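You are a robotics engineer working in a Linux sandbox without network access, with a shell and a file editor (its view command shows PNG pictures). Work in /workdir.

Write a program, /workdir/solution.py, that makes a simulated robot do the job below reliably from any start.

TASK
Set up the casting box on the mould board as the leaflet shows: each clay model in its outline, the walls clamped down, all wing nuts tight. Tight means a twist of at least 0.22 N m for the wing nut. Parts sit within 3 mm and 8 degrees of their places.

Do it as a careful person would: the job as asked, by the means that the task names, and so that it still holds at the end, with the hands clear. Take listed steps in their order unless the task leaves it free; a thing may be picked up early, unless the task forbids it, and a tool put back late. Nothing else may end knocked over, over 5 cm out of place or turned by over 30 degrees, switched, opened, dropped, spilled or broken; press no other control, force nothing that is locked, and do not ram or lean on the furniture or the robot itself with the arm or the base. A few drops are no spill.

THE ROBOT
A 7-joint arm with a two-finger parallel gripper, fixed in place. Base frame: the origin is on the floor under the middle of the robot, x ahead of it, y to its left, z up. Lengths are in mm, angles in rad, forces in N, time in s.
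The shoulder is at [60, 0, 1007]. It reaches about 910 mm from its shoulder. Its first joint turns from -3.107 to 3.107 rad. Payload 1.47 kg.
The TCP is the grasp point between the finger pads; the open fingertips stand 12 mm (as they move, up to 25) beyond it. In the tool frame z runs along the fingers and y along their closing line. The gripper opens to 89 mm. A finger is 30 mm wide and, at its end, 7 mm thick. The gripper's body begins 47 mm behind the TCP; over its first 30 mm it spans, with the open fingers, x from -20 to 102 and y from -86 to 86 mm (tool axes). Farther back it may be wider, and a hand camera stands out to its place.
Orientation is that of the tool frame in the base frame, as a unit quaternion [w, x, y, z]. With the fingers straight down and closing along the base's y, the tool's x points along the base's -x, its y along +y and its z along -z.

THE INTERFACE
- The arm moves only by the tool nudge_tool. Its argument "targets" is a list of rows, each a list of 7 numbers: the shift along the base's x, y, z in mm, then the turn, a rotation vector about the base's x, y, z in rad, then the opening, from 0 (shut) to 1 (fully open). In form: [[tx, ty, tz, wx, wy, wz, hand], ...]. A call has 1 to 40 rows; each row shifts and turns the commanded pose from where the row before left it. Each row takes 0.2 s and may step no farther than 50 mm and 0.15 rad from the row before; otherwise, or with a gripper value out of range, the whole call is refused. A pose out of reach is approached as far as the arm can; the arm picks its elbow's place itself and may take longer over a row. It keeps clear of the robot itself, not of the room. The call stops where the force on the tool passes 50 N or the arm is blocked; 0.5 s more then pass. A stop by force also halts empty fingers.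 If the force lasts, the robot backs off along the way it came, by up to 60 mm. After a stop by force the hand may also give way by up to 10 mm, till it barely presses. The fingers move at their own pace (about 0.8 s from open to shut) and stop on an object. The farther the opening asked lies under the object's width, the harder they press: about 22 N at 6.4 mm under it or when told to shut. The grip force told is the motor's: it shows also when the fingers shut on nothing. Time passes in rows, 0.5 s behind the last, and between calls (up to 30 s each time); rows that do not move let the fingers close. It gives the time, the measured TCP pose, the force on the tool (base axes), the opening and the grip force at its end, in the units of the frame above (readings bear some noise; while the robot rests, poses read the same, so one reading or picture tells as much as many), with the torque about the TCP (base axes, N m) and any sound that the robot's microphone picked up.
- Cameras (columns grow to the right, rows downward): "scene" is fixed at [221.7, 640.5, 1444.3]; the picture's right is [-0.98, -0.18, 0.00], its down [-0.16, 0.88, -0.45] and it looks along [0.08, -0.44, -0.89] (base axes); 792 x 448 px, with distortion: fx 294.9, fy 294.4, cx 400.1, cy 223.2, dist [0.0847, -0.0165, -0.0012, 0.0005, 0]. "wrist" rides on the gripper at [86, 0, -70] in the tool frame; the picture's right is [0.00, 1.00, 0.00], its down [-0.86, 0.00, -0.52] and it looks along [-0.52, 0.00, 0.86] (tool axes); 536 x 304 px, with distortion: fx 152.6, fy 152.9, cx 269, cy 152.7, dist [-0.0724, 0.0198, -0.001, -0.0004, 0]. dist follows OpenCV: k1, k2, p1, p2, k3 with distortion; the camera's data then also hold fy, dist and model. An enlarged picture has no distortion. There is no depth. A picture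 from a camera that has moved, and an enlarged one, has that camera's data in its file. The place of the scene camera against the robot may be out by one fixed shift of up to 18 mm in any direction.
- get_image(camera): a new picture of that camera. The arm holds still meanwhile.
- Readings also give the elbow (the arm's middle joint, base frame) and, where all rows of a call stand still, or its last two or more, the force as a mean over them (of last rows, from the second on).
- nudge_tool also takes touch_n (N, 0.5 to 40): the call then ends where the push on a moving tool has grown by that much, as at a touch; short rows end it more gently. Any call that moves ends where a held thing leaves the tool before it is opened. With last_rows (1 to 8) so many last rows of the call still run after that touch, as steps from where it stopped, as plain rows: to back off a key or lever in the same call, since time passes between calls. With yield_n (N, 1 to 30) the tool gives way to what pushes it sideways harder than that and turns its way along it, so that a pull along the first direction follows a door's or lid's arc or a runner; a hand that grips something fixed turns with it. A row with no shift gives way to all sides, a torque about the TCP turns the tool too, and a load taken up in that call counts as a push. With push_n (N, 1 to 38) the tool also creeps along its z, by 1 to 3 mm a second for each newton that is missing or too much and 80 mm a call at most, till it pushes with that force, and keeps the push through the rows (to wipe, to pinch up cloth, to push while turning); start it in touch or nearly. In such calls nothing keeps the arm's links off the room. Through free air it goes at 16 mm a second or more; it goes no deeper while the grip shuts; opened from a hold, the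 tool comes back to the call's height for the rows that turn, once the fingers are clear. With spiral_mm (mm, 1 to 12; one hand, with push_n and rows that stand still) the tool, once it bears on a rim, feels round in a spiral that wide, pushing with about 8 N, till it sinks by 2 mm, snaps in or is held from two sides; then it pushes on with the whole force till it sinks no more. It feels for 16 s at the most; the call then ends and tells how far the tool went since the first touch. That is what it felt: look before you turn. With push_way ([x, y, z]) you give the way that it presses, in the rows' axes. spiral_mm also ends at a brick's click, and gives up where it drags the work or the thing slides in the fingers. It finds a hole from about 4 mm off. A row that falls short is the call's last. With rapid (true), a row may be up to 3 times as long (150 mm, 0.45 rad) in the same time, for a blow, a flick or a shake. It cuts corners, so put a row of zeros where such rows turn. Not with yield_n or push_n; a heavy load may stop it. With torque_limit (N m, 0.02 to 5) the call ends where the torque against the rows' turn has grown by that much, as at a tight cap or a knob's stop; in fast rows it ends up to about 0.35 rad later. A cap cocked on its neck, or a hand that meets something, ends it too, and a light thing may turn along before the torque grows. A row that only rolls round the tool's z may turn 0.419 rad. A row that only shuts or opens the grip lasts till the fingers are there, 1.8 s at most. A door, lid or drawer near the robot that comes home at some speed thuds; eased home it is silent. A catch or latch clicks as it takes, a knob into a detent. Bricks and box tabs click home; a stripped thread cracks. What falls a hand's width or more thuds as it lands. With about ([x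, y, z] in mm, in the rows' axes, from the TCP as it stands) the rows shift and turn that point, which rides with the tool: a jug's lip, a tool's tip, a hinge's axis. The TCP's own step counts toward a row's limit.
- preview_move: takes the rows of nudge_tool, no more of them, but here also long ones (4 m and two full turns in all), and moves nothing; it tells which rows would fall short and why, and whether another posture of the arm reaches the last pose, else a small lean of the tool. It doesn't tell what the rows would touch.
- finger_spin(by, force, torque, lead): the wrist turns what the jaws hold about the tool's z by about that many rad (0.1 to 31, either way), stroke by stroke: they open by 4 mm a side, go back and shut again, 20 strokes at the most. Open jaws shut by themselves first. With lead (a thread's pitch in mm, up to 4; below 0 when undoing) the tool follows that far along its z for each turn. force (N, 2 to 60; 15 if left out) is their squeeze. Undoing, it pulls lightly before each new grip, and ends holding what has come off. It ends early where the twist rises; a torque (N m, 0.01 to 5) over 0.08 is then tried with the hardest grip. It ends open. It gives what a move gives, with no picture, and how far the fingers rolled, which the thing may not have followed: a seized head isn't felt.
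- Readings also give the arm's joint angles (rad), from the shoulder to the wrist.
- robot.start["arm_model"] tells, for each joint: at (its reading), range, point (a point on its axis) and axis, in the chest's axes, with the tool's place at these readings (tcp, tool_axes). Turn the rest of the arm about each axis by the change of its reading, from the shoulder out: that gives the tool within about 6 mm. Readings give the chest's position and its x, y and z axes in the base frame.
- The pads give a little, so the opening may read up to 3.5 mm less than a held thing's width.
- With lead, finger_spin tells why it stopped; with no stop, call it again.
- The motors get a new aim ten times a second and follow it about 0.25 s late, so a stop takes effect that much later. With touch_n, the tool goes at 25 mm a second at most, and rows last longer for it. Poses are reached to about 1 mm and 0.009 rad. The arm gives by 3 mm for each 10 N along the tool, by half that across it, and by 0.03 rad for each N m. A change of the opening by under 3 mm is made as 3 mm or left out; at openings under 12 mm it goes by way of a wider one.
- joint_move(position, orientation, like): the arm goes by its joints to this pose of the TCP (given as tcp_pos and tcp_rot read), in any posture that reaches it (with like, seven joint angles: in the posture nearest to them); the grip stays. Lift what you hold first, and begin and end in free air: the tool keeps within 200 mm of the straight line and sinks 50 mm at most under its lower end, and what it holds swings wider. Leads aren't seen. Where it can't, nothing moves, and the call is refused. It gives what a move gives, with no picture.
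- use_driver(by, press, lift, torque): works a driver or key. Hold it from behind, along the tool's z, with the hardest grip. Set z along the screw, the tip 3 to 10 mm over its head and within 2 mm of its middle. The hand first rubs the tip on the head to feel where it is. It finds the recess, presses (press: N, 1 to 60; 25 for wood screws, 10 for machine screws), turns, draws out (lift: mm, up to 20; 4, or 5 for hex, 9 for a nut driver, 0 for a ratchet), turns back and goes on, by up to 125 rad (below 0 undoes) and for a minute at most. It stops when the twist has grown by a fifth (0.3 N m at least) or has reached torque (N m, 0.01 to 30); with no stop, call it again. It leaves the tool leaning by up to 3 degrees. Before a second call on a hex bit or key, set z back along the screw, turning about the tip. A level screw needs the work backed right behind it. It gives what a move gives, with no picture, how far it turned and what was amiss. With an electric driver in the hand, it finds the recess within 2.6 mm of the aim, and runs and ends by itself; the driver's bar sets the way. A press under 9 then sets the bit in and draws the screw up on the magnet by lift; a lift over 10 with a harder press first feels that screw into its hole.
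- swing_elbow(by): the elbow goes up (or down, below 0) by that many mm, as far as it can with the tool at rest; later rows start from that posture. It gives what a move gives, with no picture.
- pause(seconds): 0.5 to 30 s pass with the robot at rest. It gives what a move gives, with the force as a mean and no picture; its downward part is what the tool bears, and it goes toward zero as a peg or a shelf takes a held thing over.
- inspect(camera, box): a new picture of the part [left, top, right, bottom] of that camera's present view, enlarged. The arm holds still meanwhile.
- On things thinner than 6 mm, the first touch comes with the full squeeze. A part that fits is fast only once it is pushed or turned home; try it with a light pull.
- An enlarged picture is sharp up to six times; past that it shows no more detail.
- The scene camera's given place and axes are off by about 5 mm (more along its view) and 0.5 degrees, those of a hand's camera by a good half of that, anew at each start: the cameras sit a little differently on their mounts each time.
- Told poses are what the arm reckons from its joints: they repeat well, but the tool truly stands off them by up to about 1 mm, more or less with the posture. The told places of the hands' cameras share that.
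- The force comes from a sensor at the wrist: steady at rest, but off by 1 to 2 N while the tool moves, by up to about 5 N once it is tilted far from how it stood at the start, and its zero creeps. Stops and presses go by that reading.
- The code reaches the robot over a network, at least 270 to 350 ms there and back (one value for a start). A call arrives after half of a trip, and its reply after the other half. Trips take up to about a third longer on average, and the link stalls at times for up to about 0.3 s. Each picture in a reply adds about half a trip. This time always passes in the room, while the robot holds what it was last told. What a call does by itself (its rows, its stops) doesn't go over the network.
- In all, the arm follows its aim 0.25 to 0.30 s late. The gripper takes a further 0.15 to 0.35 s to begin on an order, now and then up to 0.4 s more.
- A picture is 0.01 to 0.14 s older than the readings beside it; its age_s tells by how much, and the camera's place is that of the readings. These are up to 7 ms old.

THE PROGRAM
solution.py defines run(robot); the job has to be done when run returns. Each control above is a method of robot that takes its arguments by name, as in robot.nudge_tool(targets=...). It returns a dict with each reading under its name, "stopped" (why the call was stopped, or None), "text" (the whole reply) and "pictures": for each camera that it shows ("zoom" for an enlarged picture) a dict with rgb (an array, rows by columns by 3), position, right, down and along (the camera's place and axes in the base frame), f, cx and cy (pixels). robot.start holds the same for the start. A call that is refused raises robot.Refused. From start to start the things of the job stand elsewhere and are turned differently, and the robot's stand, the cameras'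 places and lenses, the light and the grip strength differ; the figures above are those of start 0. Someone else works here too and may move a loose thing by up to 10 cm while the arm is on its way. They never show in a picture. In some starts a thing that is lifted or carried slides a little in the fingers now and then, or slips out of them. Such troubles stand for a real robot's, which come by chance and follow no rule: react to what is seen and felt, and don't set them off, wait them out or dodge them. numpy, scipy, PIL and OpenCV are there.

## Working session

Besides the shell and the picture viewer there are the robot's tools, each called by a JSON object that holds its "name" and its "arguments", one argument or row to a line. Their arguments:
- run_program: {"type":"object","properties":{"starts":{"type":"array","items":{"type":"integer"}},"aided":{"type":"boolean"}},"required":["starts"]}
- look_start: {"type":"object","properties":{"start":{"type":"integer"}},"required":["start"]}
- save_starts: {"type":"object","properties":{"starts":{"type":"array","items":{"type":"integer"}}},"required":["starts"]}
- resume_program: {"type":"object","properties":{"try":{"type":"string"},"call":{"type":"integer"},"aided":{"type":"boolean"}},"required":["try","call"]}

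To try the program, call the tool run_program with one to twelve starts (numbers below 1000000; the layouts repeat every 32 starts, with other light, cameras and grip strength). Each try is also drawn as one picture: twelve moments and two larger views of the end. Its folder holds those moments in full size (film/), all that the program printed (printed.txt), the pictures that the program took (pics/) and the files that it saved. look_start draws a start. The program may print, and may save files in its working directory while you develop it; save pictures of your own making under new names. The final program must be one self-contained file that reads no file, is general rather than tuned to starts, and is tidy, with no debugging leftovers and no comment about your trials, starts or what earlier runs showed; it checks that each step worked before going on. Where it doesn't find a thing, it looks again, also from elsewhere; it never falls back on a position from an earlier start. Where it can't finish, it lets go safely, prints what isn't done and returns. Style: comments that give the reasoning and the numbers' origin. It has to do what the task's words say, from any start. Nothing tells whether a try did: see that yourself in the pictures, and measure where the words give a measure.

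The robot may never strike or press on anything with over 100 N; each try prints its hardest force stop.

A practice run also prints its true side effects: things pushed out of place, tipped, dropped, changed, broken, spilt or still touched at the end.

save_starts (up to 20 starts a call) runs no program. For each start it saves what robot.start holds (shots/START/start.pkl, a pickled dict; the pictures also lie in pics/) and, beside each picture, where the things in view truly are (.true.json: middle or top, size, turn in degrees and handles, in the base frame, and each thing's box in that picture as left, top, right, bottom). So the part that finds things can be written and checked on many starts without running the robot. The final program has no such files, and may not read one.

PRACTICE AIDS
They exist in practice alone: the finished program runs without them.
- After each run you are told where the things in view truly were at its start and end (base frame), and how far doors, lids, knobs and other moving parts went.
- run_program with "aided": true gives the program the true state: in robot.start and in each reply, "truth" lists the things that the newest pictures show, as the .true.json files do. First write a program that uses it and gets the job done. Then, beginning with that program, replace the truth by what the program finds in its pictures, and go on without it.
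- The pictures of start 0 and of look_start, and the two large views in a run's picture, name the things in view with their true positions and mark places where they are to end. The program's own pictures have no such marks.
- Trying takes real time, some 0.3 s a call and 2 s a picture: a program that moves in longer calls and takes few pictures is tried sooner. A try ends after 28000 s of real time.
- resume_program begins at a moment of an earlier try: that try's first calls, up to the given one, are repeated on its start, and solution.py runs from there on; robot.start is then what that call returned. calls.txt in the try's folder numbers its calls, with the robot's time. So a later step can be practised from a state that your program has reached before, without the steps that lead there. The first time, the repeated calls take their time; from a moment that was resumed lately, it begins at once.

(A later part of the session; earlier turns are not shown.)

```bash
cd /workdir && cat dev/p3.py dev/p4.py
```

```text
# ---------------------------------------------------------------------------
# The hand and the arm.
# ---------------------------------------------------------------------------
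FULL_GAP = 88.7
FINGERS_DOWN = pose(turn=(0, np.pi, 0))
STILL = np.zeros(6)    # a row that doesn't move


def tip_length(gap):
    """How far the fingertips stand beyond the TCP: they swing on 55 mm links, from 12 out to 25 mm."""
    return np.sqrt(55.0 ** 2 - (gap / 2 - 8.9) ** 2) - 30.0


def box_points(x, y, z, step):
    """Points on the faces of a box, at most step apart."""
    axes = [np.linspace(a, b, int(abs(b - a) / step) + 2) for a, b in (x, y, z)]
    points = np.stack(np.meshgrid(*axes), -1).reshape(-1, 3)
    return points[(np.isclose(points, points.min(0)) | np.isclose(points, points.max(0))).any(1)]


def finger_boxes(gap):
    """A finger is 32 mm wide, 7 mm thick over its last 18 mm and 12 mm thick above."""
    tip = tip_length(gap)
    return [((-16, 16), (side * gap / 2, side * (gap / 2 + thick)), (tip - top, tip - bottom))
            for side in (1, -1) for thick, bottom, top in ((7, 0, 18), (12, 18, 45))]


@functools.lru_cache(None)
def finger_shape(gap):
    return Shape([(rect(*x, *y), *z) for x, y, z in finger_boxes(gap)], step=20)


@functools.lru_cache(None)
def finger_points(gap):
    return np.vstack([box_points(*box, 3.0) for box in finger_boxes(gap)])


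@functools.lru_cache(None)
def body_points(gap):
    """The rest of the hand in the tool frame, as measured in pictures of it."""
    tip = tip_length(gap)
    boxes = [((-22, 22), (-51, 51), (-90, -47)), ((-37, 37), (-51, 51), (-190, -90)),
             ((-57, -34), (-30, 30), (-120, -78)),    # the cable box
             ((69, 107), (-19, 19), (-103, -64)), ((37, 90), (-10, 10), (-150, -95))]    # camera and bracket
    boxes += [((-14, 14), (side * gap / 2, side * (gap / 2 + out)), (tip - 90, tip - above))    # the links
              for side in (1, -1) for out, above in ((20, 42), (31, 56), (42, 68))]
    return np.vstack([box_points(*box, 10.0) for box in boxes])


# The last links, in the tool frame with the wrist at 0: the sixth joint lies 247 mm behind
# the TCP and 76 mm toward the robot.
WRIST_POINTS = np.vstack([box_points((-45, 45), (-45, 45), (-290, -190), 12.0),
                          box_points((-121, -45), (-75, 75), (-292, -202), 12.0)])


class Failed(Exception):
    """A step didn't work."""


class Arm:
    def __init__(self, robot):
        self.robot = robot
        self._read(robot.start)
        self.aim = self.T
        self.hand = min(1.0, self.gap / FULL_GAP)
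        model, chest = robot.start["arm_model"], np.array(robot.start["chest position"])
        self.zero, self.limits = np.array(model["at"]), np.array(model["range"])
        self.points, self.axes = np.array(model["point"]) + chest, unit(model["axis"])
        self.shoulder = self.points[0]
        self.home = pose(np.array(model["tcp"]) + chest)
        self.home[:3, :3] = Rotation.from_matrix(np.array(model["tool_axes"]).T).as_matrix()

    def _read(self, reply):
        w, x, y, z = reply["tcp_rot"]
        self.T = pose(reply["tcp_pos"], Rotation.from_quat([x, y, z, w]).as_rotvec())
        self.gap, self.joints = reply["finger_gap"], np.array(reply["joint angles"])
        self.force, self.torque = np.array(reply["force"]), np.array(reply["wrist_torque"])
        self.stopped, self.text = reply["stopped"], reply["text"]
        return reply

    def call(self, control, **arguments):
        try:
            return self._read(getattr(self.robot, control)(**arguments))
        except self.robot.Refused as refusal:
            raise Failed(f"the robot refused a move ({refusal})") from refusal

    # A tool pose is described by the bearing, radius and height of the TCP about the shoulder,
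    # the wrist's angle, and the lean from the vertical. Paths that are straight in these
    # keep the same distance from the robot and never cross the wrist's end stop.
    def polar(self, T):
        x, y = T[:2, 3] - self.shoulder[:2]
        bearing, axis = np.arctan2(y, x), np.cross(-UP, T[:3, 2])
        lean = unit(axis) * np.arctan2(np.linalg.norm(axis), -T[2, 2])
        yaw = yaw_of(pose(turn=-lean) @ T @ FINGERS_DOWN)
        return np.r_[bearing, np.hypot(x, y), T[2, 3], wrap(bearing - yaw - np.pi), lean[:2]]

    def cartesian(self, polar):
        bearing, radius, z, wrist, *lean = polar
        x, y = self.shoulder[:2] + radius * np.array([np.cos(bearing), np.sin(bearing)])
        return pose((x, y, z), (*lean, 0)) @ flat(0, 0, 0, bearing - wrist - np.pi) @ FINGERS_DOWN

    def radius(self, point):
        return np.linalg.norm(point[:2] - self.shoulder[:2])

    def posture(self, T):
        """The joints for a tool pose with the elbow straight up (third joint at 0); None if out of reach."""
        bearing, radius, _, wrist, *_ = self.polar(T)
        bend = np.interp(radius, (200, 700), (2.9, 0.9))
        q = np.array([bearing, 1.35 - 0.6 * bend, 0, bend, 0, 1.0, wrist])
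        for _ in range(25):
            turns = Rotation.from_rotvec(self.axes * (q - self.zero)[:, None]).as_matrix()
            chain, axes, points = np.eye(4), [], []
            for R, axis, point in zip(turns, self.axes, self.points):
                axes.append(chain[:3, :3] @ axis)
                points.append(apply(chain, point))
                chain = chain @ np.vstack([np.c_[R, point - R @ point], (0, 0, 0, 1)])
            tool = chain @ self.home
            # Lengths count in units of 300 mm, about a link, to be of a size with the angles.
            error = difference(T, tool, np.eye(3)) / (300, 300, 300, 1, 1, 1)
            if np.linalg.norm(error) < 1e-3:
                inside = (q > self.limits[:, 0] + 0.02).all() and (q < self.limits[:, 1] - 0.02).all()
                return q if inside and q[3] > 0.6 else None    # the arm is stretched straight at 0.4
            J = np.c_[np.cross(axes, tool[:3, 3] - points) / 300, axes].T
            J[:, 2] = 0
            q = q + np.clip(J.T @ np.linalg.solve(J @ J.T + 1e-3 * np.eye(6), error), -0.4, 0.4)
        return None

    def path(self, start, target, step=45.0, turn=0.135):
        """The poses after start on the way to target."""
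        a, b = self.polar(start), self.polar(target)
        b[0] = a[0] + wrap(b[0] - a[0])
        length = np.linalg.norm(target[:3, 3] - start[:3, 3])
        if length < 80 and np.linalg.norm(rotvec(target @ inv(start))) < 0.3:
            way = difference(target, start, np.eye(3))
            n = int(max(length / step, np.linalg.norm(way[3:]) / turn)) + 1
            return [stepped(start, way * (i + 1) / n, np.eye(3)) for i in range(n)]
        d = b - a
        length = np.linalg.norm([d[0] * max(a[1], b[1]), d[1], d[2]])
        n = int(max(length / step, np.hypot(d[0] - d[3], 1.5 * np.linalg.norm(d[4:])) / turn) * 1.05) + 1
        return [self.cartesian(a + d * (i + 1) / n) for i in range(n)]

    def rows(self, steps, gaps=None, **options):
        """Runs steps of the commanded pose, each with its own opening if gaps are given."""
        hands = np.clip(np.divide(gaps, FULL_GAP), 0, 1) if gaps else [self.hand] * len(steps)
        rows = [[*map(float, step), float(hand)] for step, hand in zip(steps, hands)]
        for i in range(0, len(rows), 40):
            self.call("nudge_tool", targets=rows[i:i + 40], **options)
            self.hand = rows[i:i + 40][-1][6]
            if self.stopped or "push_n" in options:
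                self.aim = self.T
                break
            for row in rows[i:i + 40]:
                self.aim = stepped(self.aim, np.array(row[:6]), np.eye(3))

    def follow(self, poses, rest=2, **options):
        """Moves through the poses; rest rows at the end let the lagging motors arrive."""
        steps = [difference(b, a, np.eye(3)) for a, b in zip([self.aim] + poses, poses)]
        self.rows(steps + [STILL] * rest, **options)

    def move(self, target, step=45.0, turn=0.135, **options):
        self.follow(self.path(self.aim, target, step, turn), **options)

    def error(self, target):
        way = difference(target, self.T, np.eye(3))
        return np.linalg.norm(way[:3]), np.linalg.norm(way[3:])

    def settle(self):
        """At rest in free air the tool is where it was told to go, give or take 0.5 mm: this keeps aim true."""
        self.aim = stepped(self.aim, 0.3 * difference(self.T, self.aim, np.eye(3)), np.eye(3))

    def set_gap(self, gap):
        self.rows([STILL] * 2, [gap] * 2)

    def straighten(self, target):
        """Goes to target by the joints, ending with the elbow over the arm's plane."""
        q = self.posture(target)
        if q is not None:
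            x, y, z, w = Rotation.from_matrix(target[:3, :3]).as_quat()
            with contextlib.suppress(Failed):    # the posture only helps, so a refusal does no harm
                self.call("joint_move", position=target[:3, 3].tolist(), orientation=[w, x, y, z], like=q.tolist())
                self.aim = self.T


# ---------------------------------------------------------------------------
# Finding the board, and calibrating the hand camera on it.
# ---------------------------------------------------------------------------
TABLE_HEIGHTS = (710.0, 740.0, 770.0)    # what work tables measure; the board's size tells the true one


def plan_view(picture, image, frame, half, step):
    """The image as it lies on the xy plane of a frame, and its pixels per mm there (0 out of view)."""
    x, y = np.meshgrid(*(np.arange(-h, h + 0.01, step) for h in half))
    points = apply(frame, np.dstack([x, y, 0 * x]))
    return picture.sample(image, picture.project(points)), picture.shows(points, 2) * picture.pixels_per_mm(points)


def spot_board(picture, around, reach):
    """The best match of a white plate with four grey grooves in a wide picture: (correlation, pose)."""
    step, half = 5.0, 215.0
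    whiteness = np.sqrt(picture.rgb.min(2).astype(np.float32))
    x, y = np.meshgrid(*[np.arange(-half, half + 0.01, step / 2)] * 2)
    best = (-1.0, None)
    for z in np.add(TABLE_HEIGHTS, BOARD_THICK):
        view, seen = plan_view(picture, whiteness, flat(*around[:2], z), [reach + half] * 2, step)
        view = np.where(seen, view, np.median(whiteness)).astype(np.float32)
        for yaw in np.radians(np.arange(0, 180, 4)):
            u, v = np.abs(x * np.cos(yaw) + y * np.sin(yaw)), np.abs(y * np.cos(yaw) - x * np.sin(yaw))
            beyond = np.maximum(u - BOARD_HALF[0], v - BOARD_HALF[1])
            groove = (np.abs(u - GROOVE_X) < GROOVE_HALF) | (np.abs(v - GROOVE_Y) < GROOVE_HALF)
            plate = cv2.GaussianBlur((beyond < 0) * (1 - 0.5 * groove), (0, 0), 1)[::2, ::2]
            area = beyond[::2, ::2] < 14    # the plate and a dark rim of table round it
            plate = (plate - plate[area].mean()) * area
            match, mean, square = (cv2.matchTemplate(image, kernel.astype(np.float32), cv2.TM_CCORR)
                                   for image, kernel in ((view, plate), (view, area / area.sum()),
                                                         (view * view, area / area.sum())))
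            match /= np.linalg.norm(plate) * np.sqrt(area.sum() * (square - mean * mean).clip(1))
            _, score, _, cell = cv2.minMaxLoc(match)
            if score > best[0]:
                best = score, flat(*(around[:2] + step * np.array(cell) - reach), z, yaw)
    return best


def fit_outlines(picture, guesses, reach):
    """The board's pose as one close picture shows it, if it lies within reach of one of the guesses."""
    shifts = grid((1, 0, 0), (0, 1, 0), reach, reach, 1.5)
    fits = [refine(OUTLINES, T, [picture], (8, 8, 15, 0.02, 0.02, 0.1), reaches=(3.5, 2.5, 1.8, 1.2, 0.8, 0.6))
            for T in sweep(OUTLINES, guesses, shifts, [picture], 1.0, keep=4)]
    return max(fits, key=lambda fit: fit.support)


def calibrate(pictures, boards):
    """The camera's correction and the board's pose with which all pictures agree.

    boards: the board's pose as each picture shows it without a correction.
    """
    start = flat(*np.mean([T[:3, 3] for T in boards], axis=0), yaw_of(boards[0]))
    matches = []
    for picture, T in zip(pictures, boards):
        points = apply(T, OUTLINES.point)
        uv, normals, weight = picture.find_edges(points, OUTLINES.tangent @ T[:3, :3].T, 0.6, lines=True)
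        good = (weight > 0.3) & picture.shows(points, 4)
        matches.append((picture, OUTLINES.point[good], uv[good],
                        normals[good] / picture.pixels_per_mm(points[good])[:, None]))

    def unpack(x):
        return pose(x[:3], x[3:6]), stepped(start, x[6:], np.eye(3))

    def misses(x):
        correction, board = unpack(x)
        out = []
        for picture, points, uv, normals in matches:
            picture.correct(correction)
            out.append(((picture.project(apply(board, points)) - uv) * normals).sum(1))
        return np.concatenate(out)

    # The board lies level: its two tilts stay at 0.
    free = np.delete(np.eye(12), (9, 10), axis=1) * ([1] * 3 + [0.01] * 3 + [1] * 3 + [0.01])
    solution = optimize.least_squares(lambda x: misses(free @ x), np.zeros(10), loss="soft_l1", f_scale=0.3)
    return (*unpack(free @ solution.x), np.sqrt(np.mean(misses(free @ solution.x) ** 2)))


# ---------------------------------------------------------------------------
# Finding things that rest on a level surface: their outlines are matched against
# a plan view of the pictures' edges, and the best matches are fitted in full.
# ---------------------------------------------------------------------------
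PLAN_STEP = 1.5


class Rest:
    """One way for a shape to rest on a surface at z = 0, centred on the z axis."""

    def __init__(self, kind, turn=np.eye(4), period=2 * np.pi, by_foot=False):
        """period: the turn about the vertical after which it looks the same. by_foot: match its foot's edges."""
        self.kind, self.shape = kind, SHAPES[kind]
        vertices = apply(turn, self.shape.vertices)
        x, y = apply(turn, self.shape.middle)[:2]
        self.T = shifted(turn, (-x, -y, -vertices[:, 2].min()))
        shape, R = self.shape, turn[:3, :3]
        if by_foot:
            edges = np.flatnonzero(shape.point[:, 2] < 0.1)
        else:
            edges = shape.edges_from(apply(inv(self.T), (1, 2, 5000)))
            edges = edges[np.maximum(shape.face_a[edges] @ R[2], shape.face_b[edges] @ R[2]) > 0.1]
        points, tangents = apply(self.T, shape.point[edges]), shape.tangent[edges] @ R.T
        self.level = 2 * round(np.median(points[:, 2]) / 2)
        near = (np.abs(points[:, 2] - self.level) < 8) & (np.abs(tangents[:, 2]) < 0.7)
        self.points = points[near] @ (1, 1j, 0)
        self.ways = np.exp(2j * np.angle(tangents[near] @ (1, 1j, 0)))
        # Turns are tried so finely that the outline's tips move by 3 mm.
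        self.yaws = np.linspace(0, period, int(period * np.abs(self.points).max() / 3) + 1, endpoint=False)


def shadow(things, eye, frame, half):
    """The cells of a plan view that things cover as seen from the eye, with a rim of 2 mm."""
    mask = np.zeros([int(2 * h / PLAN_STEP) + 1 for h in half[::-1]], np.uint8)
    eye = apply(inv(frame), eye)
    for shape, T in things:
        for corners in shape.corners:
            corners = apply(inv(frame) @ T, corners)
            flattened = eye[:2] + (corners - eye)[:, :2] * eye[2] / (eye[2] - corners[:, 2:]).clip(20)
            cv2.fillConvexPoly(mask, cv2.convexHull(np.round((flattened + half) / PLAN_STEP).astype(np.int32)), 1)
    return cv2.dilate(mask, np.ones((3, 3), np.uint8)) > 0


def edge_field(pictures, frame, half, known):
    """The edges on a frame's plane as complex numbers: strength from 0 to 1, and twice their direction."""
    total, weights = 0, 1e-9
    for picture in pictures:
        tone, scale = plan_view(picture, picture.tone, frame, half, PLAN_STEP)
        gx, gy = (cv2.Sobel(tone, -1, i, 1 - i, scale=1 / 8) for i in (1, 0))
        field = ((gy - 1j * gx) ** 2).sum(2)
        strength = np.sqrt(np.abs(field)) + 1e-6
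        # Where pictures overlap, the one with the finest pixels counts most.
        weight = scale ** 4 * ~shadow(picture.screens + known, picture.eye, frame, half)
        total, weights = total + weight * field / strength / (strength + 0.3), weights + weight
    return ndimage.gaussian_filter(total / weights, 0.8).astype(np.complex64)


class Search:
    """Looks for shapes on the plane of a frame, within half (x, y) of its origin, beside the known things."""

    def __init__(self, pictures, frame, half, known):
        self.pictures, self.frame, self.half = pictures, frame, np.array(half, float)
        # What lies under the plane is background.
        self.known = [(shape, T) for shape, T in known if apply(T, shape.vertices)[:, 2].max() > frame[2, 3] + 1]
        self.spectra = {}

    def matches(self, rest, keep):
        """The poses at which the outline matches best, with their scores."""
        if rest.level not in self.spectra:
            field = edge_field(self.pictures, self.frame @ flat(0, 0, rest.level), self.half, self.known)
            self.spectra[rest.level] = fft.fft2(field, [fft.next_fast_len(n) for n in field.shape])
        spectrum = self.spectra[rest.level]
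        best, best_yaw = np.zeros(spectrum.shape, np.float32), np.zeros(spectrum.shape, np.float32)
        for yaw in rest.yaws:
            cells = np.round(-rest.points * np.exp(1j * yaw) / PLAN_STEP)
            template = np.zeros_like(spectrum)
            np.add.at(template, (cells.imag.astype(int) % best.shape[0], cells.real.astype(int) % best.shape[1]),
                      np.conj(rest.ways * np.exp(2j * yaw)) / len(cells))
            score = fft.ifft2(fft.fft2(template) * spectrum).real
            best_yaw[score > best] = yaw
            best = np.maximum(best, score)
        found = []
        for _ in range(keep):
            _, score, _, (x, y) = cv2.minMaxLoc(best)
            place = flat(*(PLAN_STEP * np.array((x, y)) - self.half), 0, best_yaw[y, x])
            found.append((score, self.frame @ place @ rest.T))
            # A long thing also matches all along itself.
            axes = int(max(6, rest.points.real.max() / 2.5) / PLAN_STEP), int(5 / PLAN_STEP)
            cv2.ellipse(best, (x, y), axes, float(np.degrees(best_yaw[y, x])), 0, 360, 0, -1)
        return [(score, T) for score, T in found if score > 0.08]

    def find(self, kind, keep, tilt=0.003):
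        """The best matches of a kind of thing, which may be off level by tilt, as (merit, fitted pose).

        The merit adds half the match's score to the fit's support: the true thing gets 0.8 to 1.3.
        """
        shape, fits = SHAPES[kind], []
        for rest in RESTS[kind]:
            for score, T in self.matches(rest, keep):
                picture = max(self.pictures, key=lambda p: len(shape.edges_seen(T, p, self.known)) ** 2
                              * p.pixels_per_mm(T[:3, 3]))
                fit = refine(shape, T, [picture], (5, 5, 0.3 + 20 * tilt, tilt, tilt, 0.2), screens=self.known,
                             reaches=(3.5, 2.5, 1.8, 1.2, 0.8, 0.6))
                # A thing of which less than half is in view can't be told from a look-alike.
                in_view = min(1, 2 * fit.count / len(shape.edges_from(apply(inv(fit.T), picture.eye))))
                fits.append((fit.support * in_view + score / 2, fit.T))
        return fits


# A nut that lies on its side rolls onto one wing, by 14.7 degrees.
RESTS = {name: [Rest(name, period=np.pi if name == "leaf" else 2 * np.pi)] for name in MODELS}
RESTS.update({
    "long wall": [Rest("long wall", period=np.pi)],
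    "short wall": [Rest("short wall", period=np.pi)],
    "bar": [Rest("bar", period=np.pi)],
    "washer": [Rest("washer", period=0)],
    "nut": [Rest("nut", pose(turn=(0, roll, 0)) @ STANDING) for roll in (0.257, -0.257)]
           + [Rest("nut", period=np.pi)],
    "leaflet": [Rest("leaflet", flat(0, 0, 0, yaw), np.pi, by_foot=True) for yaw in (0, np.pi)],
    "tub": [Rest("tub", period=0, by_foot=True)],
})
```

```bash
cd /workdir && cat dev/p5.py dev/p6.py dev/p7.py
```

```text
# ---------------------------------------------------------------------------
# What stands on the table, and how the hand can take it.
# ---------------------------------------------------------------------------
# As an obstacle the leaflet is a stair, so that the hand may work close to its foot.
LEAFLET_STAIR = Shape([(rect(-210, 210, 126 * z / 269 - 97, 97), 0, z + 27) for z in range(0, 269, 27)], step=200)
ROBOT_COLUMN = Shape([(oval(0, 0, 80, sides=12), 0, 400)], step=200)


class Thing:
    def __init__(self, kind, T):
        self.kind, self.shape, self.T = kind, SHAPES[kind], T
        self.bulk = LEAFLET_STAIR if kind == "leaflet" else self.shape
        self.long = self.shape.radius > 60
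        self.placed = False
        self.bad_grasps = []

    @property
    def centre(self):
        return apply(self.T, self.shape.middle)

    @property
    def foot(self):
        return apply(self.T, self.shape.vertices)[:, 2].min()


class Heights:
    """The highest top within a margin of each square millimetre of the table."""
    HALF = 1000

    def __init__(self, things, floor, margin):
        self.corner = floor[:2] - self.HALF
        self.map = np.full((2 * self.HALF,) * 2, floor[2], np.float32)
        prisms = [apply(T, corners) for shape, T in things for corners in shape.corners]
        for corners in sorted(prisms, key=lambda c: c[:, 2].max()):
            hull = np.round(16 * cv2.convexHull((corners[:, :2] - self.corner).astype(np.float32))).astype(np.int32)
            top = float(max(floor[2], corners[:, 2].max()))
            cv2.fillConvexPoly(self.map, hull, top, shift=4)
            cv2.polylines(self.map, [hull], True, top, int(2 * margin), shift=4)

    def room(self, points):
        """How far the points could sink."""
        x, y = np.round(points[:, :2] - self.corner).astype(int).clip(0, 2 * self.HALF - 1).T
        return (points[:, 2] - self.map[y, x]).min()


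class Bench:
    def __init__(self, board, shoulder):
        self.board, self.things, self.rack, self.clutter = board, [], [], []
        self.table = board[2, 3] - BOARD_THICK
        self.floor = np.r_[shoulder[:2], self.table]
        self.fixtures = [(BOARD, board)] + [(STUD, board @ flat(x, y, 0)) for x, y in STUDS]
        # The table is known to be there wherever things have stood on it, and between those places.
        self.ground = box(BOARD.vertices, board, 0)[:, :2]

    def add(self, thing):
        self.things.append(thing)
        self.ground = np.vstack([self.ground, apply(thing.T, thing.shape.vertices)[:, :2]])

    def on_table(self, points, margin):
        hull = cv2.convexHull(self.ground.astype(np.float32))
        return all(cv2.pointPolygonTest(hull, (float(x), float(y)), True) > margin for x, y, _ in points)

    def loose(self, kind=None):
        return [t for t in self.things if not t.placed and t.kind in KIT and kind in (None, t.kind)]

    def part_at(self, kind, place):
        """The part of this kind that has been put at a place on the board, or None."""
        goal = (self.board @ place)[:2, 3]
        return next((t for t in self.things if t.placed and t.kind == kind and np.linalg.norm(t.T[:2, 3] - goal) < 10),
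                    None)

    def screens(self, without=None):
        return self.fixtures + [(t.shape, t.T) for t in self.things if t is not without]

    def heights(self, margin, without=None):
        things = [(t.bulk, t.T) for t in self.things if t is not without] + [(ROBOT_COLUMN, flat(*self.floor))]
        # A model's place counts as filled even before it is, for the sake of its pegs.
        pegs = [(SHAPES[name], self.board @ KIT[name][0]) for name in MODELS if not without or name != without.kind]
        return Heights(self.fixtures + self.rack + self.clutter + things + pegs, self.floor, margin)


def closing_lines(thing):
    """Where level jaws meet the thing at two points straight across from each other, so that it won't turn.

    Gives frames under the middle of those points, with y along the closing line, and the widths.
    """
    points = apply(thing.T, thing.shape.point)
    for turn in np.radians(np.arange(0, 360, 5)):
        frame = flat(*thing.centre[:2], thing.foot, yaw_of(thing.T) + turn)
        x, y, _ = apply(inv(frame), points).T
        a, b = np.meshgrid(x[y > y.max() - 0.25], x[y < y.min() + 0.25])
        # Of the pairs that face each other within 5 degrees, the one nearest the thing's middle.
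        middles = (a + b)[np.abs(a - b) < 0.09 * np.ptp(y)] / 2
        if len(middles) and np.ptp(y) < (26 if thing.long else 50):
            yield frame @ flat(middles[np.abs(middles).argmin()], (y.max() + y.min()) / 2, 0), np.ptp(y)


class Grasp:
    def __init__(self, thing, line, width, offset=0.0, lean=(0.0, 0.0), play=7.0):
        """offset: of the fingers along their width. lean: about tool x and y. play: of each open finger."""
        self.width, self.gap = width, width + 2 * play
        T = line @ FINGERS_DOWN @ pose(turn=(*lean, 0)) @ pose((offset, 0, -tip_length(width)))
        self.fingers = np.vstack([finger_points(round(width)), finger_points(round(self.gap))])
        self.T = shifted(T, UP * (line[2, 3] + tip_height(thing) - apply(T, self.fingers)[:, 2].min()))
        self.hold = inv(self.T) @ thing.T    # the thing's pose in the tool frame
        # Narrow grips through the thing's middle, with the middle of the pads, hold best.
        astray = np.linalg.norm(line[:2, 3] - thing.centre[:2])
        self.cost = width / 20 + astray / 4 + abs(offset) / thing.shape.radius * 2 + (7 - play) / 4
        self.cost += 5 * sum(abs(wrap(yaw_of(self.T) - yaw, np.pi)) < 0.3 for yaw in thing.bad_grasps)


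def tip_height(thing):
    """How far over a thing's foot the fingertips end."""
    if thing.kind == "nut":
        return 5.0 if upright(thing) else 0.6    # a lying nut's lower wing is only 4 mm high
    if "wall" in thing.kind:
        return 30.0    # above the rack's ribs
    return 1.2 if thing.kind == "washer" else 2.0


def upright(thing):
    return lean_of(thing.T) < 0.5


def placing_grasps(thing):
    """Upright grasps from which the thing can go straight to its place."""
    # Long things are held a little toward the camera's end, which brings a slot or hole into its view.
    offsets = {"long wall": [15], "short wall": [15], "bar": [25], "nut": [0]}.get(thing.kind, [0, 5, -5, 10, -10])
    return [Grasp(thing, line, width, offset, play=play) for line, width in closing_lines(thing)
            for offset in offsets for play in (7, 4) if thing.kind != "nut" or width > NUT_SPAN - 0.5]


def tipping_grasps(nut):
    """Grasps across a lying nut's wing ends, with the fingers' edge 8 mm from its foot and the camera beyond."""
    x, y, _ = axis = nut.T[:3, 2]
    line = flat(*(nut.T[:3, 3] + 15.5 * axis)[:2], nut.foot, np.arctan2(-y, -x))
    return [Grasp(nut, line, NUT_SPAN - 0.5, 8.5, play=play) for play in (7, 4)]


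def next_grasps(thing):
    return tipping_grasps(thing) if thing.kind == "nut" and not upright(thing) else placing_grasps(thing)


def fetching_grasps(thing, along, across):
    """Any grasps that lean by these angles about the closing line and across it."""
    grasps = []
    for line, width in closing_lines(thing):
        for lean in {(a * across, b * along) for a in (1, -1) for b in (1, -1)}:
            # A leaning finger reaches down with one corner only, so the thing is taken 3 mm from that.
            offsets = [0, 40, -40] if thing.long else [13 * np.sign(lean[1])] if along else [0, 6, -6, 12, -12]
            grasps += [Grasp(thing, line, width, offset, lean, play) for offset in offsets for play in (6, 3.5)]
    return grasps


# ---------------------------------------------------------------------------
# Looking and moving among the things.
# ---------------------------------------------------------------------------
# The camera's line to what it is aimed at, in the tool frame: nearly along the fingers and well clear of them.
SIGHT = np.array([-0.17, 0, 1])
WRIST_LIMIT = 2.75    # the joint ends at 3.05 and drifts by up to 0.3 against this angle


class Worker:
    def __init__(self, robot):
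        self.arm = Arm(robot)
        self.pictures = robot.start["pictures"]
        self.mount = inv(self.arm.T) @ told_camera(self.pictures["wrist"])
        self.correction = np.eye(4)
        self.ceiling = self.pictures["scene"]["position"][2] - 60    # the scene camera hangs over the table
        self.bench = None
        self.held = self.hold = self.width = None    # the thing in the jaws, its pose there, its width

    def hand_points(self, T, gap):
        wrist = apply(flat(0, 0, 0, -self.arm.polar(T)[3]), WRIST_POINTS)
        return apply(T, np.vstack([body_points(round(gap)), wrist]))

    def moving_points(self, T):
        """Points all over the hand, with the tool at T, and over what it holds."""
        points = [self.hand_points(T, self.arm.gap), apply(T, finger_points(round(self.arm.gap))[::3])]
        return np.vstack(points + ([apply(T @ self.hold, self.held.shape.point)] if self.held else []))

    def reaches(self, T):
        """Whether the arm gets to T with its wrist bent (a straight wrist may flip) and under the ceiling."""
        q = self.arm.posture(T)
        return (q is not None and q[5] > 0.3 and abs(self.arm.polar(T)[3]) < WRIST_LIMIT + 0.1
                and self.hand_points(T, 0)[:, 2].max() < self.ceiling)

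    def routes(self, start, target):
        """Up, across and down: level with the higher end first, and drawn in toward the robot if need be."""
        def over(T, z):
            poses = (shifted(T, UP * rise) for rise in np.arange(z - T[2, 3], 0, -15))
            return next(filter(self.reaches, poses), T)

        ends = [self.arm.polar(T) for T in (start, target)]
        low, high = sorted(end[2] for end in ends)
        for z in [*np.arange(high, self.ceiling - 200, 15), *np.arange(high - 20, low, -20)]:
            first, last = over(start, z), over(target, z)
            for radius in (np.inf, 620, 500, 380):
                if radius == np.inf or radius < max(end[1] for end in ends):
                    middle = [self.arm.cartesian([end[0], min(end[1], radius), z, *end[3:]]) for end in ends]
                    corners = [start, first, *middle, last, target]
                    yield [(a, b) for a, b in zip(corners, corners[1:]) if not np.allclose(a, b, atol=1e-3)]

    def travel(self, target):
        """Goes to target by a way that keeps 12 mm beside and 10 mm above everything."""
        arm, heights = self.arm, self.bench.heights(12, self.held)

        def lift(T):    # straight up from a free pose is free
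            return any(np.allclose(T[:2], end[:2], atol=1e-3) and T[2, 3] > end[2, 3] - 0.1
                       for end in (arm.aim, target))

        for legs in self.routes(arm.aim, target):
            poses = [T for a, b in legs for T in arm.path(a, b, 14, 0.06) if not lift(T)]
            if all(heights.room(self.moving_points(T)) > 10 for T in poses) and all(map(self.reaches, poses[::4])):
                # The motors lag, so a row of rest keeps them from cutting a corner.
                arm.follow([T for a, b in legs for T in arm.path(a, b) + [b]], rest=1)
                return self.arrive(target)
        raise Failed("no free way for the hand")

    def move(self, target, step=20.0):
        self.arm.move(target, step)
        self.arrive(target)

    def rise(self, height):
        self.move(shifted(self.arm.aim, UP * height), 15 if self.held else 30)

    def arrive(self, target):
        arm, stopped = self.arm, self.arm.stopped
        self.check_grip()
        distance, angle = arm.error(target)
        if stopped or distance > 5 or angle > 0.04:
            arm.aim = arm.T
            raise Failed(f"the arm didn't arrive: {stopped or 'it fell short'}")
        arm.settle()

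    def lower(self, target, step, touch):
        """Goes straight down to target's height or until it touches; gives how far above that it ended."""
        arm, start = self.arm, self.arm.aim
        arm.move(shifted(start, UP * (target[2, 3] - start[2, 3])), step, touch_n=touch)
        if arm.stopped:    # a touch leaves the commanded pose on the line that it came down
            arm.aim = shifted(start, UP * (arm.T[2, 3] - start[2, 3]))
        self.check_grip()
        return arm.T[2, 3] - target[2, 3]

    def check_grip(self):
        if self.held:
            self.held.T = self.arm.T @ self.hold
            if self.arm.stopped and "force" not in self.arm.stopped:
                self.arm.set_gap(0)    # gives empty fingers the time to shut
            if self.arm.gap < self.width - 6:
                lost, self.held = self.held, None
                raise Failed(f"the {lost.kind} slipped out of the fingers")

    def look(self, points):
        """An enlarged picture from the hand camera that holds these points."""
        arm, camera = self.arm, self.arm.T @ self.mount
        lens = Picture({**self.pictures["wrist"], **dict(zip(("right", "down", "along", "position"), camera[:3].T))},
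                       self.correction)
        size = np.array(lens.rgb.shape[1::-1])
        pixels = lens.project(points).clip(0, size)
        half = size / 2 * np.clip(((np.ptp(pixels, axis=0) + 4) / size).max(), 1 / 6, 1)
        middle = np.clip((pixels.min(0) + pixels.max(0)) / 2, half, size - half)
        reply = arm.robot.inspect(camera="wrist", box=[round(v) for v in (*(middle - half), *(middle + half))])
        # The fingers are drawn 1 mm wide of their places, lest they hide the edges that they touch.
        return Picture(reply["pictures"]["zoom"], self.correction, [(finger_shape(round(arm.gap + 2)), arm.T)])

    def tool_pose(self, point, wrist, out=0.0, side=0.0):
        """The pose with the TCP at a point, leaning outward and sideways by these angles."""
        bearing, radius, z, *_ = self.arm.polar(flat(*point) @ FINGERS_DOWN)
        c, s = np.cos(bearing), np.sin(bearing)
        return self.arm.cartesian([bearing, radius, z, wrist, out * s + side * c, side * s - out * c])

    def view_pose(self, point, height, wrist, out=0.0, side=0.0):
        """The tool pose from which the camera looks at a point from that height above it."""
        T = self.tool_pose(point, wrist, out, side)
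        ray = T[:3, :3] @ SIGHT
        return shifted(T, ray * height / ray[2] - T[:3, :3] @ self.mount[:3, 3])

    def go_to_view(self, point, height, wrist=0.0, out=0.0):
        """Travels to the free view of a point that is most like the one asked for."""
        heights = self.bench.heights(14)
        options = itertools.product((1, 0.87, 1.25, 1.5), (wrist, 0, 1.2, -1.2, 2.3, -2.3), np.arange(0, 0.9, 0.12))
        for scale, turn, lean in sorted(options, key=lambda o: abs(o[0] - 1) + abs(o[1] - wrist) / 2 + abs(o[2] - out)):
            T = self.view_pose(point, height * scale, turn, lean)
            if heights.room(self.moving_points(T)) > 15 and self.reaches(T):
                self.travel(T)
                # Each move lets the elbow drift sideways a little, which eats up reach.
                if abs(self.arm.joints[2]) > 0.3 and heights.room(self.moving_points(T)) > 40:
                    self.arm.straighten(T)
                return
        raise Failed("no free place for the camera")


# ---------------------------------------------------------------------------
# Knowing where things are.
# ---------------------------------------------------------------------------
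RACK_FLOOR = 6.0    # the walls stand that far above the table
# The table is surveyed in tiles of 430 x 340 mm round the board; the second set lies across the first's seams.
TILE_HALF = (215, 170)
TILES = ([(0, 250), (-400, 250), (-400, -60), (0, -60), (400, -60), (400, 250)],
         [(500, 100), (250, -100), (250, 150), (200, 300), (-200, 300), (-250, 100), (-250, -100), (-520, 100)])
# Large things are identified first, so that parts of them aren't taken for small ones.
SURVEY_ORDER = (["leaflet"], ["tub"], ["long wall"], ["short wall"], ["bar"], list(MODELS), ["nut"], ["washer"])


class Finder(Worker):
    def find_board(self):
        """Finds the board, and from several views of it the hand camera's true place."""
        arm = self.arm
        arm.set_gap(FULL_GAP)
        # The arm may start above the ceiling, with its wrist at the end stop and its elbow to one side.
        height = min(arm.T[2, 3], self.ceiling - 295)
        self.rise(height - arm.T[2, 3])
        arm.straighten(self.tool_pose(arm.T[:3, 3], 0))
        score, board = max((spot_board(Picture(data), arm.shoulder, 800) for data in self.pictures.values()),
                           key=lambda found: found[0])
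        for bearing in (0.3, 1.0, -0.4, 1.7):
            if score > 0.6:
                self.bench = Bench(board, arm.shoulder)
                self.go_to_view(board[:3, 3], 260, out=0.12)
                guesses = [board @ flat(0, 0, z, yaw + half) for z in range(-24, 25, 12)
                           for yaw in np.radians(range(-4, 5, 2)) for half in (0, np.pi)]
                picture = self.look(box(OUTLINES.point, board, 36))
                fit = fit_outlines(picture, guesses, 36)
                if fit.support > 0.7:
                    return self.calibrate(picture, fit.T)
            # The arm may hide the board: look again, with both cameras, with the arm elsewhere.
            arm.move(arm.cartesian([bearing, 380, height, 0, 0, 0]))
            views = [Picture(arm.robot.get_image(camera=name)["pictures"][name]) for name in self.pictures]
            score, board = max((spot_board(view, arm.shoulder, 800) for view in views), key=lambda found: found[0])
        raise Failed("the mould board wasn't found")

    def calibrate(self, picture, board):
        pictures, boards = [picture], [board]
        board = flat(*board[:3, 3], yaw_of(board))
        self.bench = Bench(board, self.arm.shoulder)
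        sideways = unit(np.cross(UP, board[:3, 3] - self.arm.shoulder))
        # Turning the wrist shows the camera's offset, leaning its height, and going sideways its roll.
        for shift, wrist, out, side in ((0, 2.3, 0, 0), (0, 1.1, 0, 0.3), (140, 0, 0.1, 0), (0, 0, 0.4, 0),
                                        (-140, 0, 0.1, 0), (0, -1.1, 0, -0.3), (0, -2.3, 0, 0), (0, 0, -0.15, 0)):
            T = self.view_pose(board[:3, 3] + shift * sideways, 215, wrist, out, side)
            if self.reaches(T):
                self.travel(T)
                picture = self.look(box(OUTLINES.point, board, 12))
                fit = fit_outlines(picture, [shifted(board, UP * z) for z in (-5, 0, 5)], 15)
                if fit.support > 0.7:
                    pictures.append(picture)
                    boards.append(fit.T)
        self.correction, board, scatter = calibrate(pictures, boards)
        if len(pictures) < 4 or scatter > 0.8:
            raise Failed("the views of the board don't agree")
        self.bench = Bench(board, self.arm.shoulder)

    def missing(self):
        wanted = {"leaflet": 1, "tub": 1, **{kind: len(places) for kind, places in KIT.items()}}
        kinds = [thing.kind for thing in self.bench.things]
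        return [kind for kind, count in wanted.items() for _ in range(count - kinds.count(kind))]

    def levels(self, kind, everywhere):
        """The heights at which a kind of thing is looked for: where it starts, or wherever it may end up."""
        table, board = self.bench.table, self.bench.board[2, 3]
        start = table + RACK_FLOOR * ("wall" in kind)
        if not everywhere or kind not in KIT:
            return [start]
        place = board + KIT[kind][0][2, 3] + THREAD_START * (kind == "nut")
        return list(dict.fromkeys([start, table, board, board + MODEL_THICK, place]))

    def identify(self, pictures, frame, half, kinds, keep, least, everywhere, without=None):
        """Things of these kinds that the pictures show beside the known ones, the clearest first."""
        bench, found = self.bench, []
        for level in self.levels(kinds[0], everywhere):
            search = Search(pictures, shifted(frame, UP * (level - frame[2, 3])), half, bench.screens(without))
            raised = level > bench.table + RACK_FLOOR
            for kind in kinds:
                for merit, T in search.find(kind, keep, 0.05 if raised else 0.003):
                    thing = Thing(kind, T)
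                    on_board = (np.abs(apply(inv(bench.board), thing.centre)[:2]) < BOARD_HALF).all()
                    if merit > least and on_board == raised:
                        found.append((merit, thing))
        return [thing for _, thing in sorted(found, key=lambda f: -f[0])]

    def survey(self, tiles, everywhere=False):
        """Looks the table over for whatever isn't on the bench's list."""
        bench, pictures = self.bench, []
        for x, y in tiles:
            tile = bench.board @ flat(x, y, -BOARD_THICK)
            self.go_to_view(tile[:3, 3], 300, out=0.36)
            pictures.append(self.look(apply(tile, np.c_[rect(-1, 1, -1, 1) * TILE_HALF, np.zeros(4)])))
        for group in SURVEY_ORDER:
            missing = [kind for kind in self.missing() if kind in group]
            if missing:
                keep = 4 + 2 * missing.count(missing[0])
                for thing in self.identify(pictures, bench.board @ flat(0, 130, 0), (660, 375), sorted(set(missing)),
                                           keep, 0.72, everywhere):
                    if thing.kind in self.missing() and self.fits_in(thing):
                        bench.add(thing)
        walls = [thing for thing in bench.loose() if "wall" in thing.kind]
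        if walls and not bench.rack:
            x, y, _ = np.mean([wall.centre for wall in walls], axis=0)
            bench.rack = [(RACK, flat(x, y, bench.table, yaw_of(walls[0].T)))]

    def fits_in(self, thing):
        """Whether a newly found thing has its place to itself."""
        x, y, _ = apply(inv(thing.T), self.bench.board[:3, 3])
        if thing.kind == "leaflet" and (-y < abs(x) or apply(inv(self.bench.board), thing.centre)[1] < 0):
            return False    # it stands behind the board and faces it; elsewhere a table's corner looks the same
        inner = apply(thing.T, thing.shape.middle + 0.8 * (thing.shape.point - thing.shape.middle))
        return not any(other.shape.holds(apply(inv(other.T), inner)).any() for other in self.bench.things)

    def locate(self, thing):
        """Brings a thing's pose up to date by a close look; if it has gone, by wider looks and from other sides."""
        bench = self.bench
        wrist = wrap(self.arm.polar(thing.T @ FINGERS_DOWN)[3] + np.pi / 2, np.pi) if thing.long else 0.0
        close, reach = (210, 20) if thing.long else (150, 25)
        for height, turn, margin in ((close, wrist, reach), (260, 0, 130), (260, 1.5, 160), (260, -1.5, 160)):
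            place = flat(*thing.centre[:2], bench.table)
            on_table = thing.foot < bench.table + RACK_FLOOR + 2
            self.go_to_view(thing.centre if on_table else place[:3, 3] + UP * BOARD_THICK, height, turn)
            picture = self.look(box(thing.shape.vertices, thing.T if on_table else shifted(thing.T, -UP * 30), margin))
            for everywhere in (False, True):
                found = self.identify([picture], place, [thing.shape.radius + margin] * 2, [thing.kind], 4,
                                      0.75 if thing.long else 0.9, everywhere, thing)
                if found:
                    moved = np.linalg.norm(found[0].centre - thing.centre)
                    thing.T = found[0].T
                    return margin == reach or moved < 3 or self.locate(thing)
        return False

    def find(self, kind, near):
        """A loose thing of this kind, freshly located."""
        bench = self.bench
        for tiles in (None, *TILES):
            if tiles:
                self.survey(tiles, everywhere=True)
            for thing in sorted(bench.loose(kind),
                                key=lambda t: (len(t.bad_grasps), not upright(t), np.linalg.norm(t.centre - near))):
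                if self.locate(thing):
                    return thing
                bench.things.remove(thing)
        raise Failed(f"no {kind} is to be found")
```

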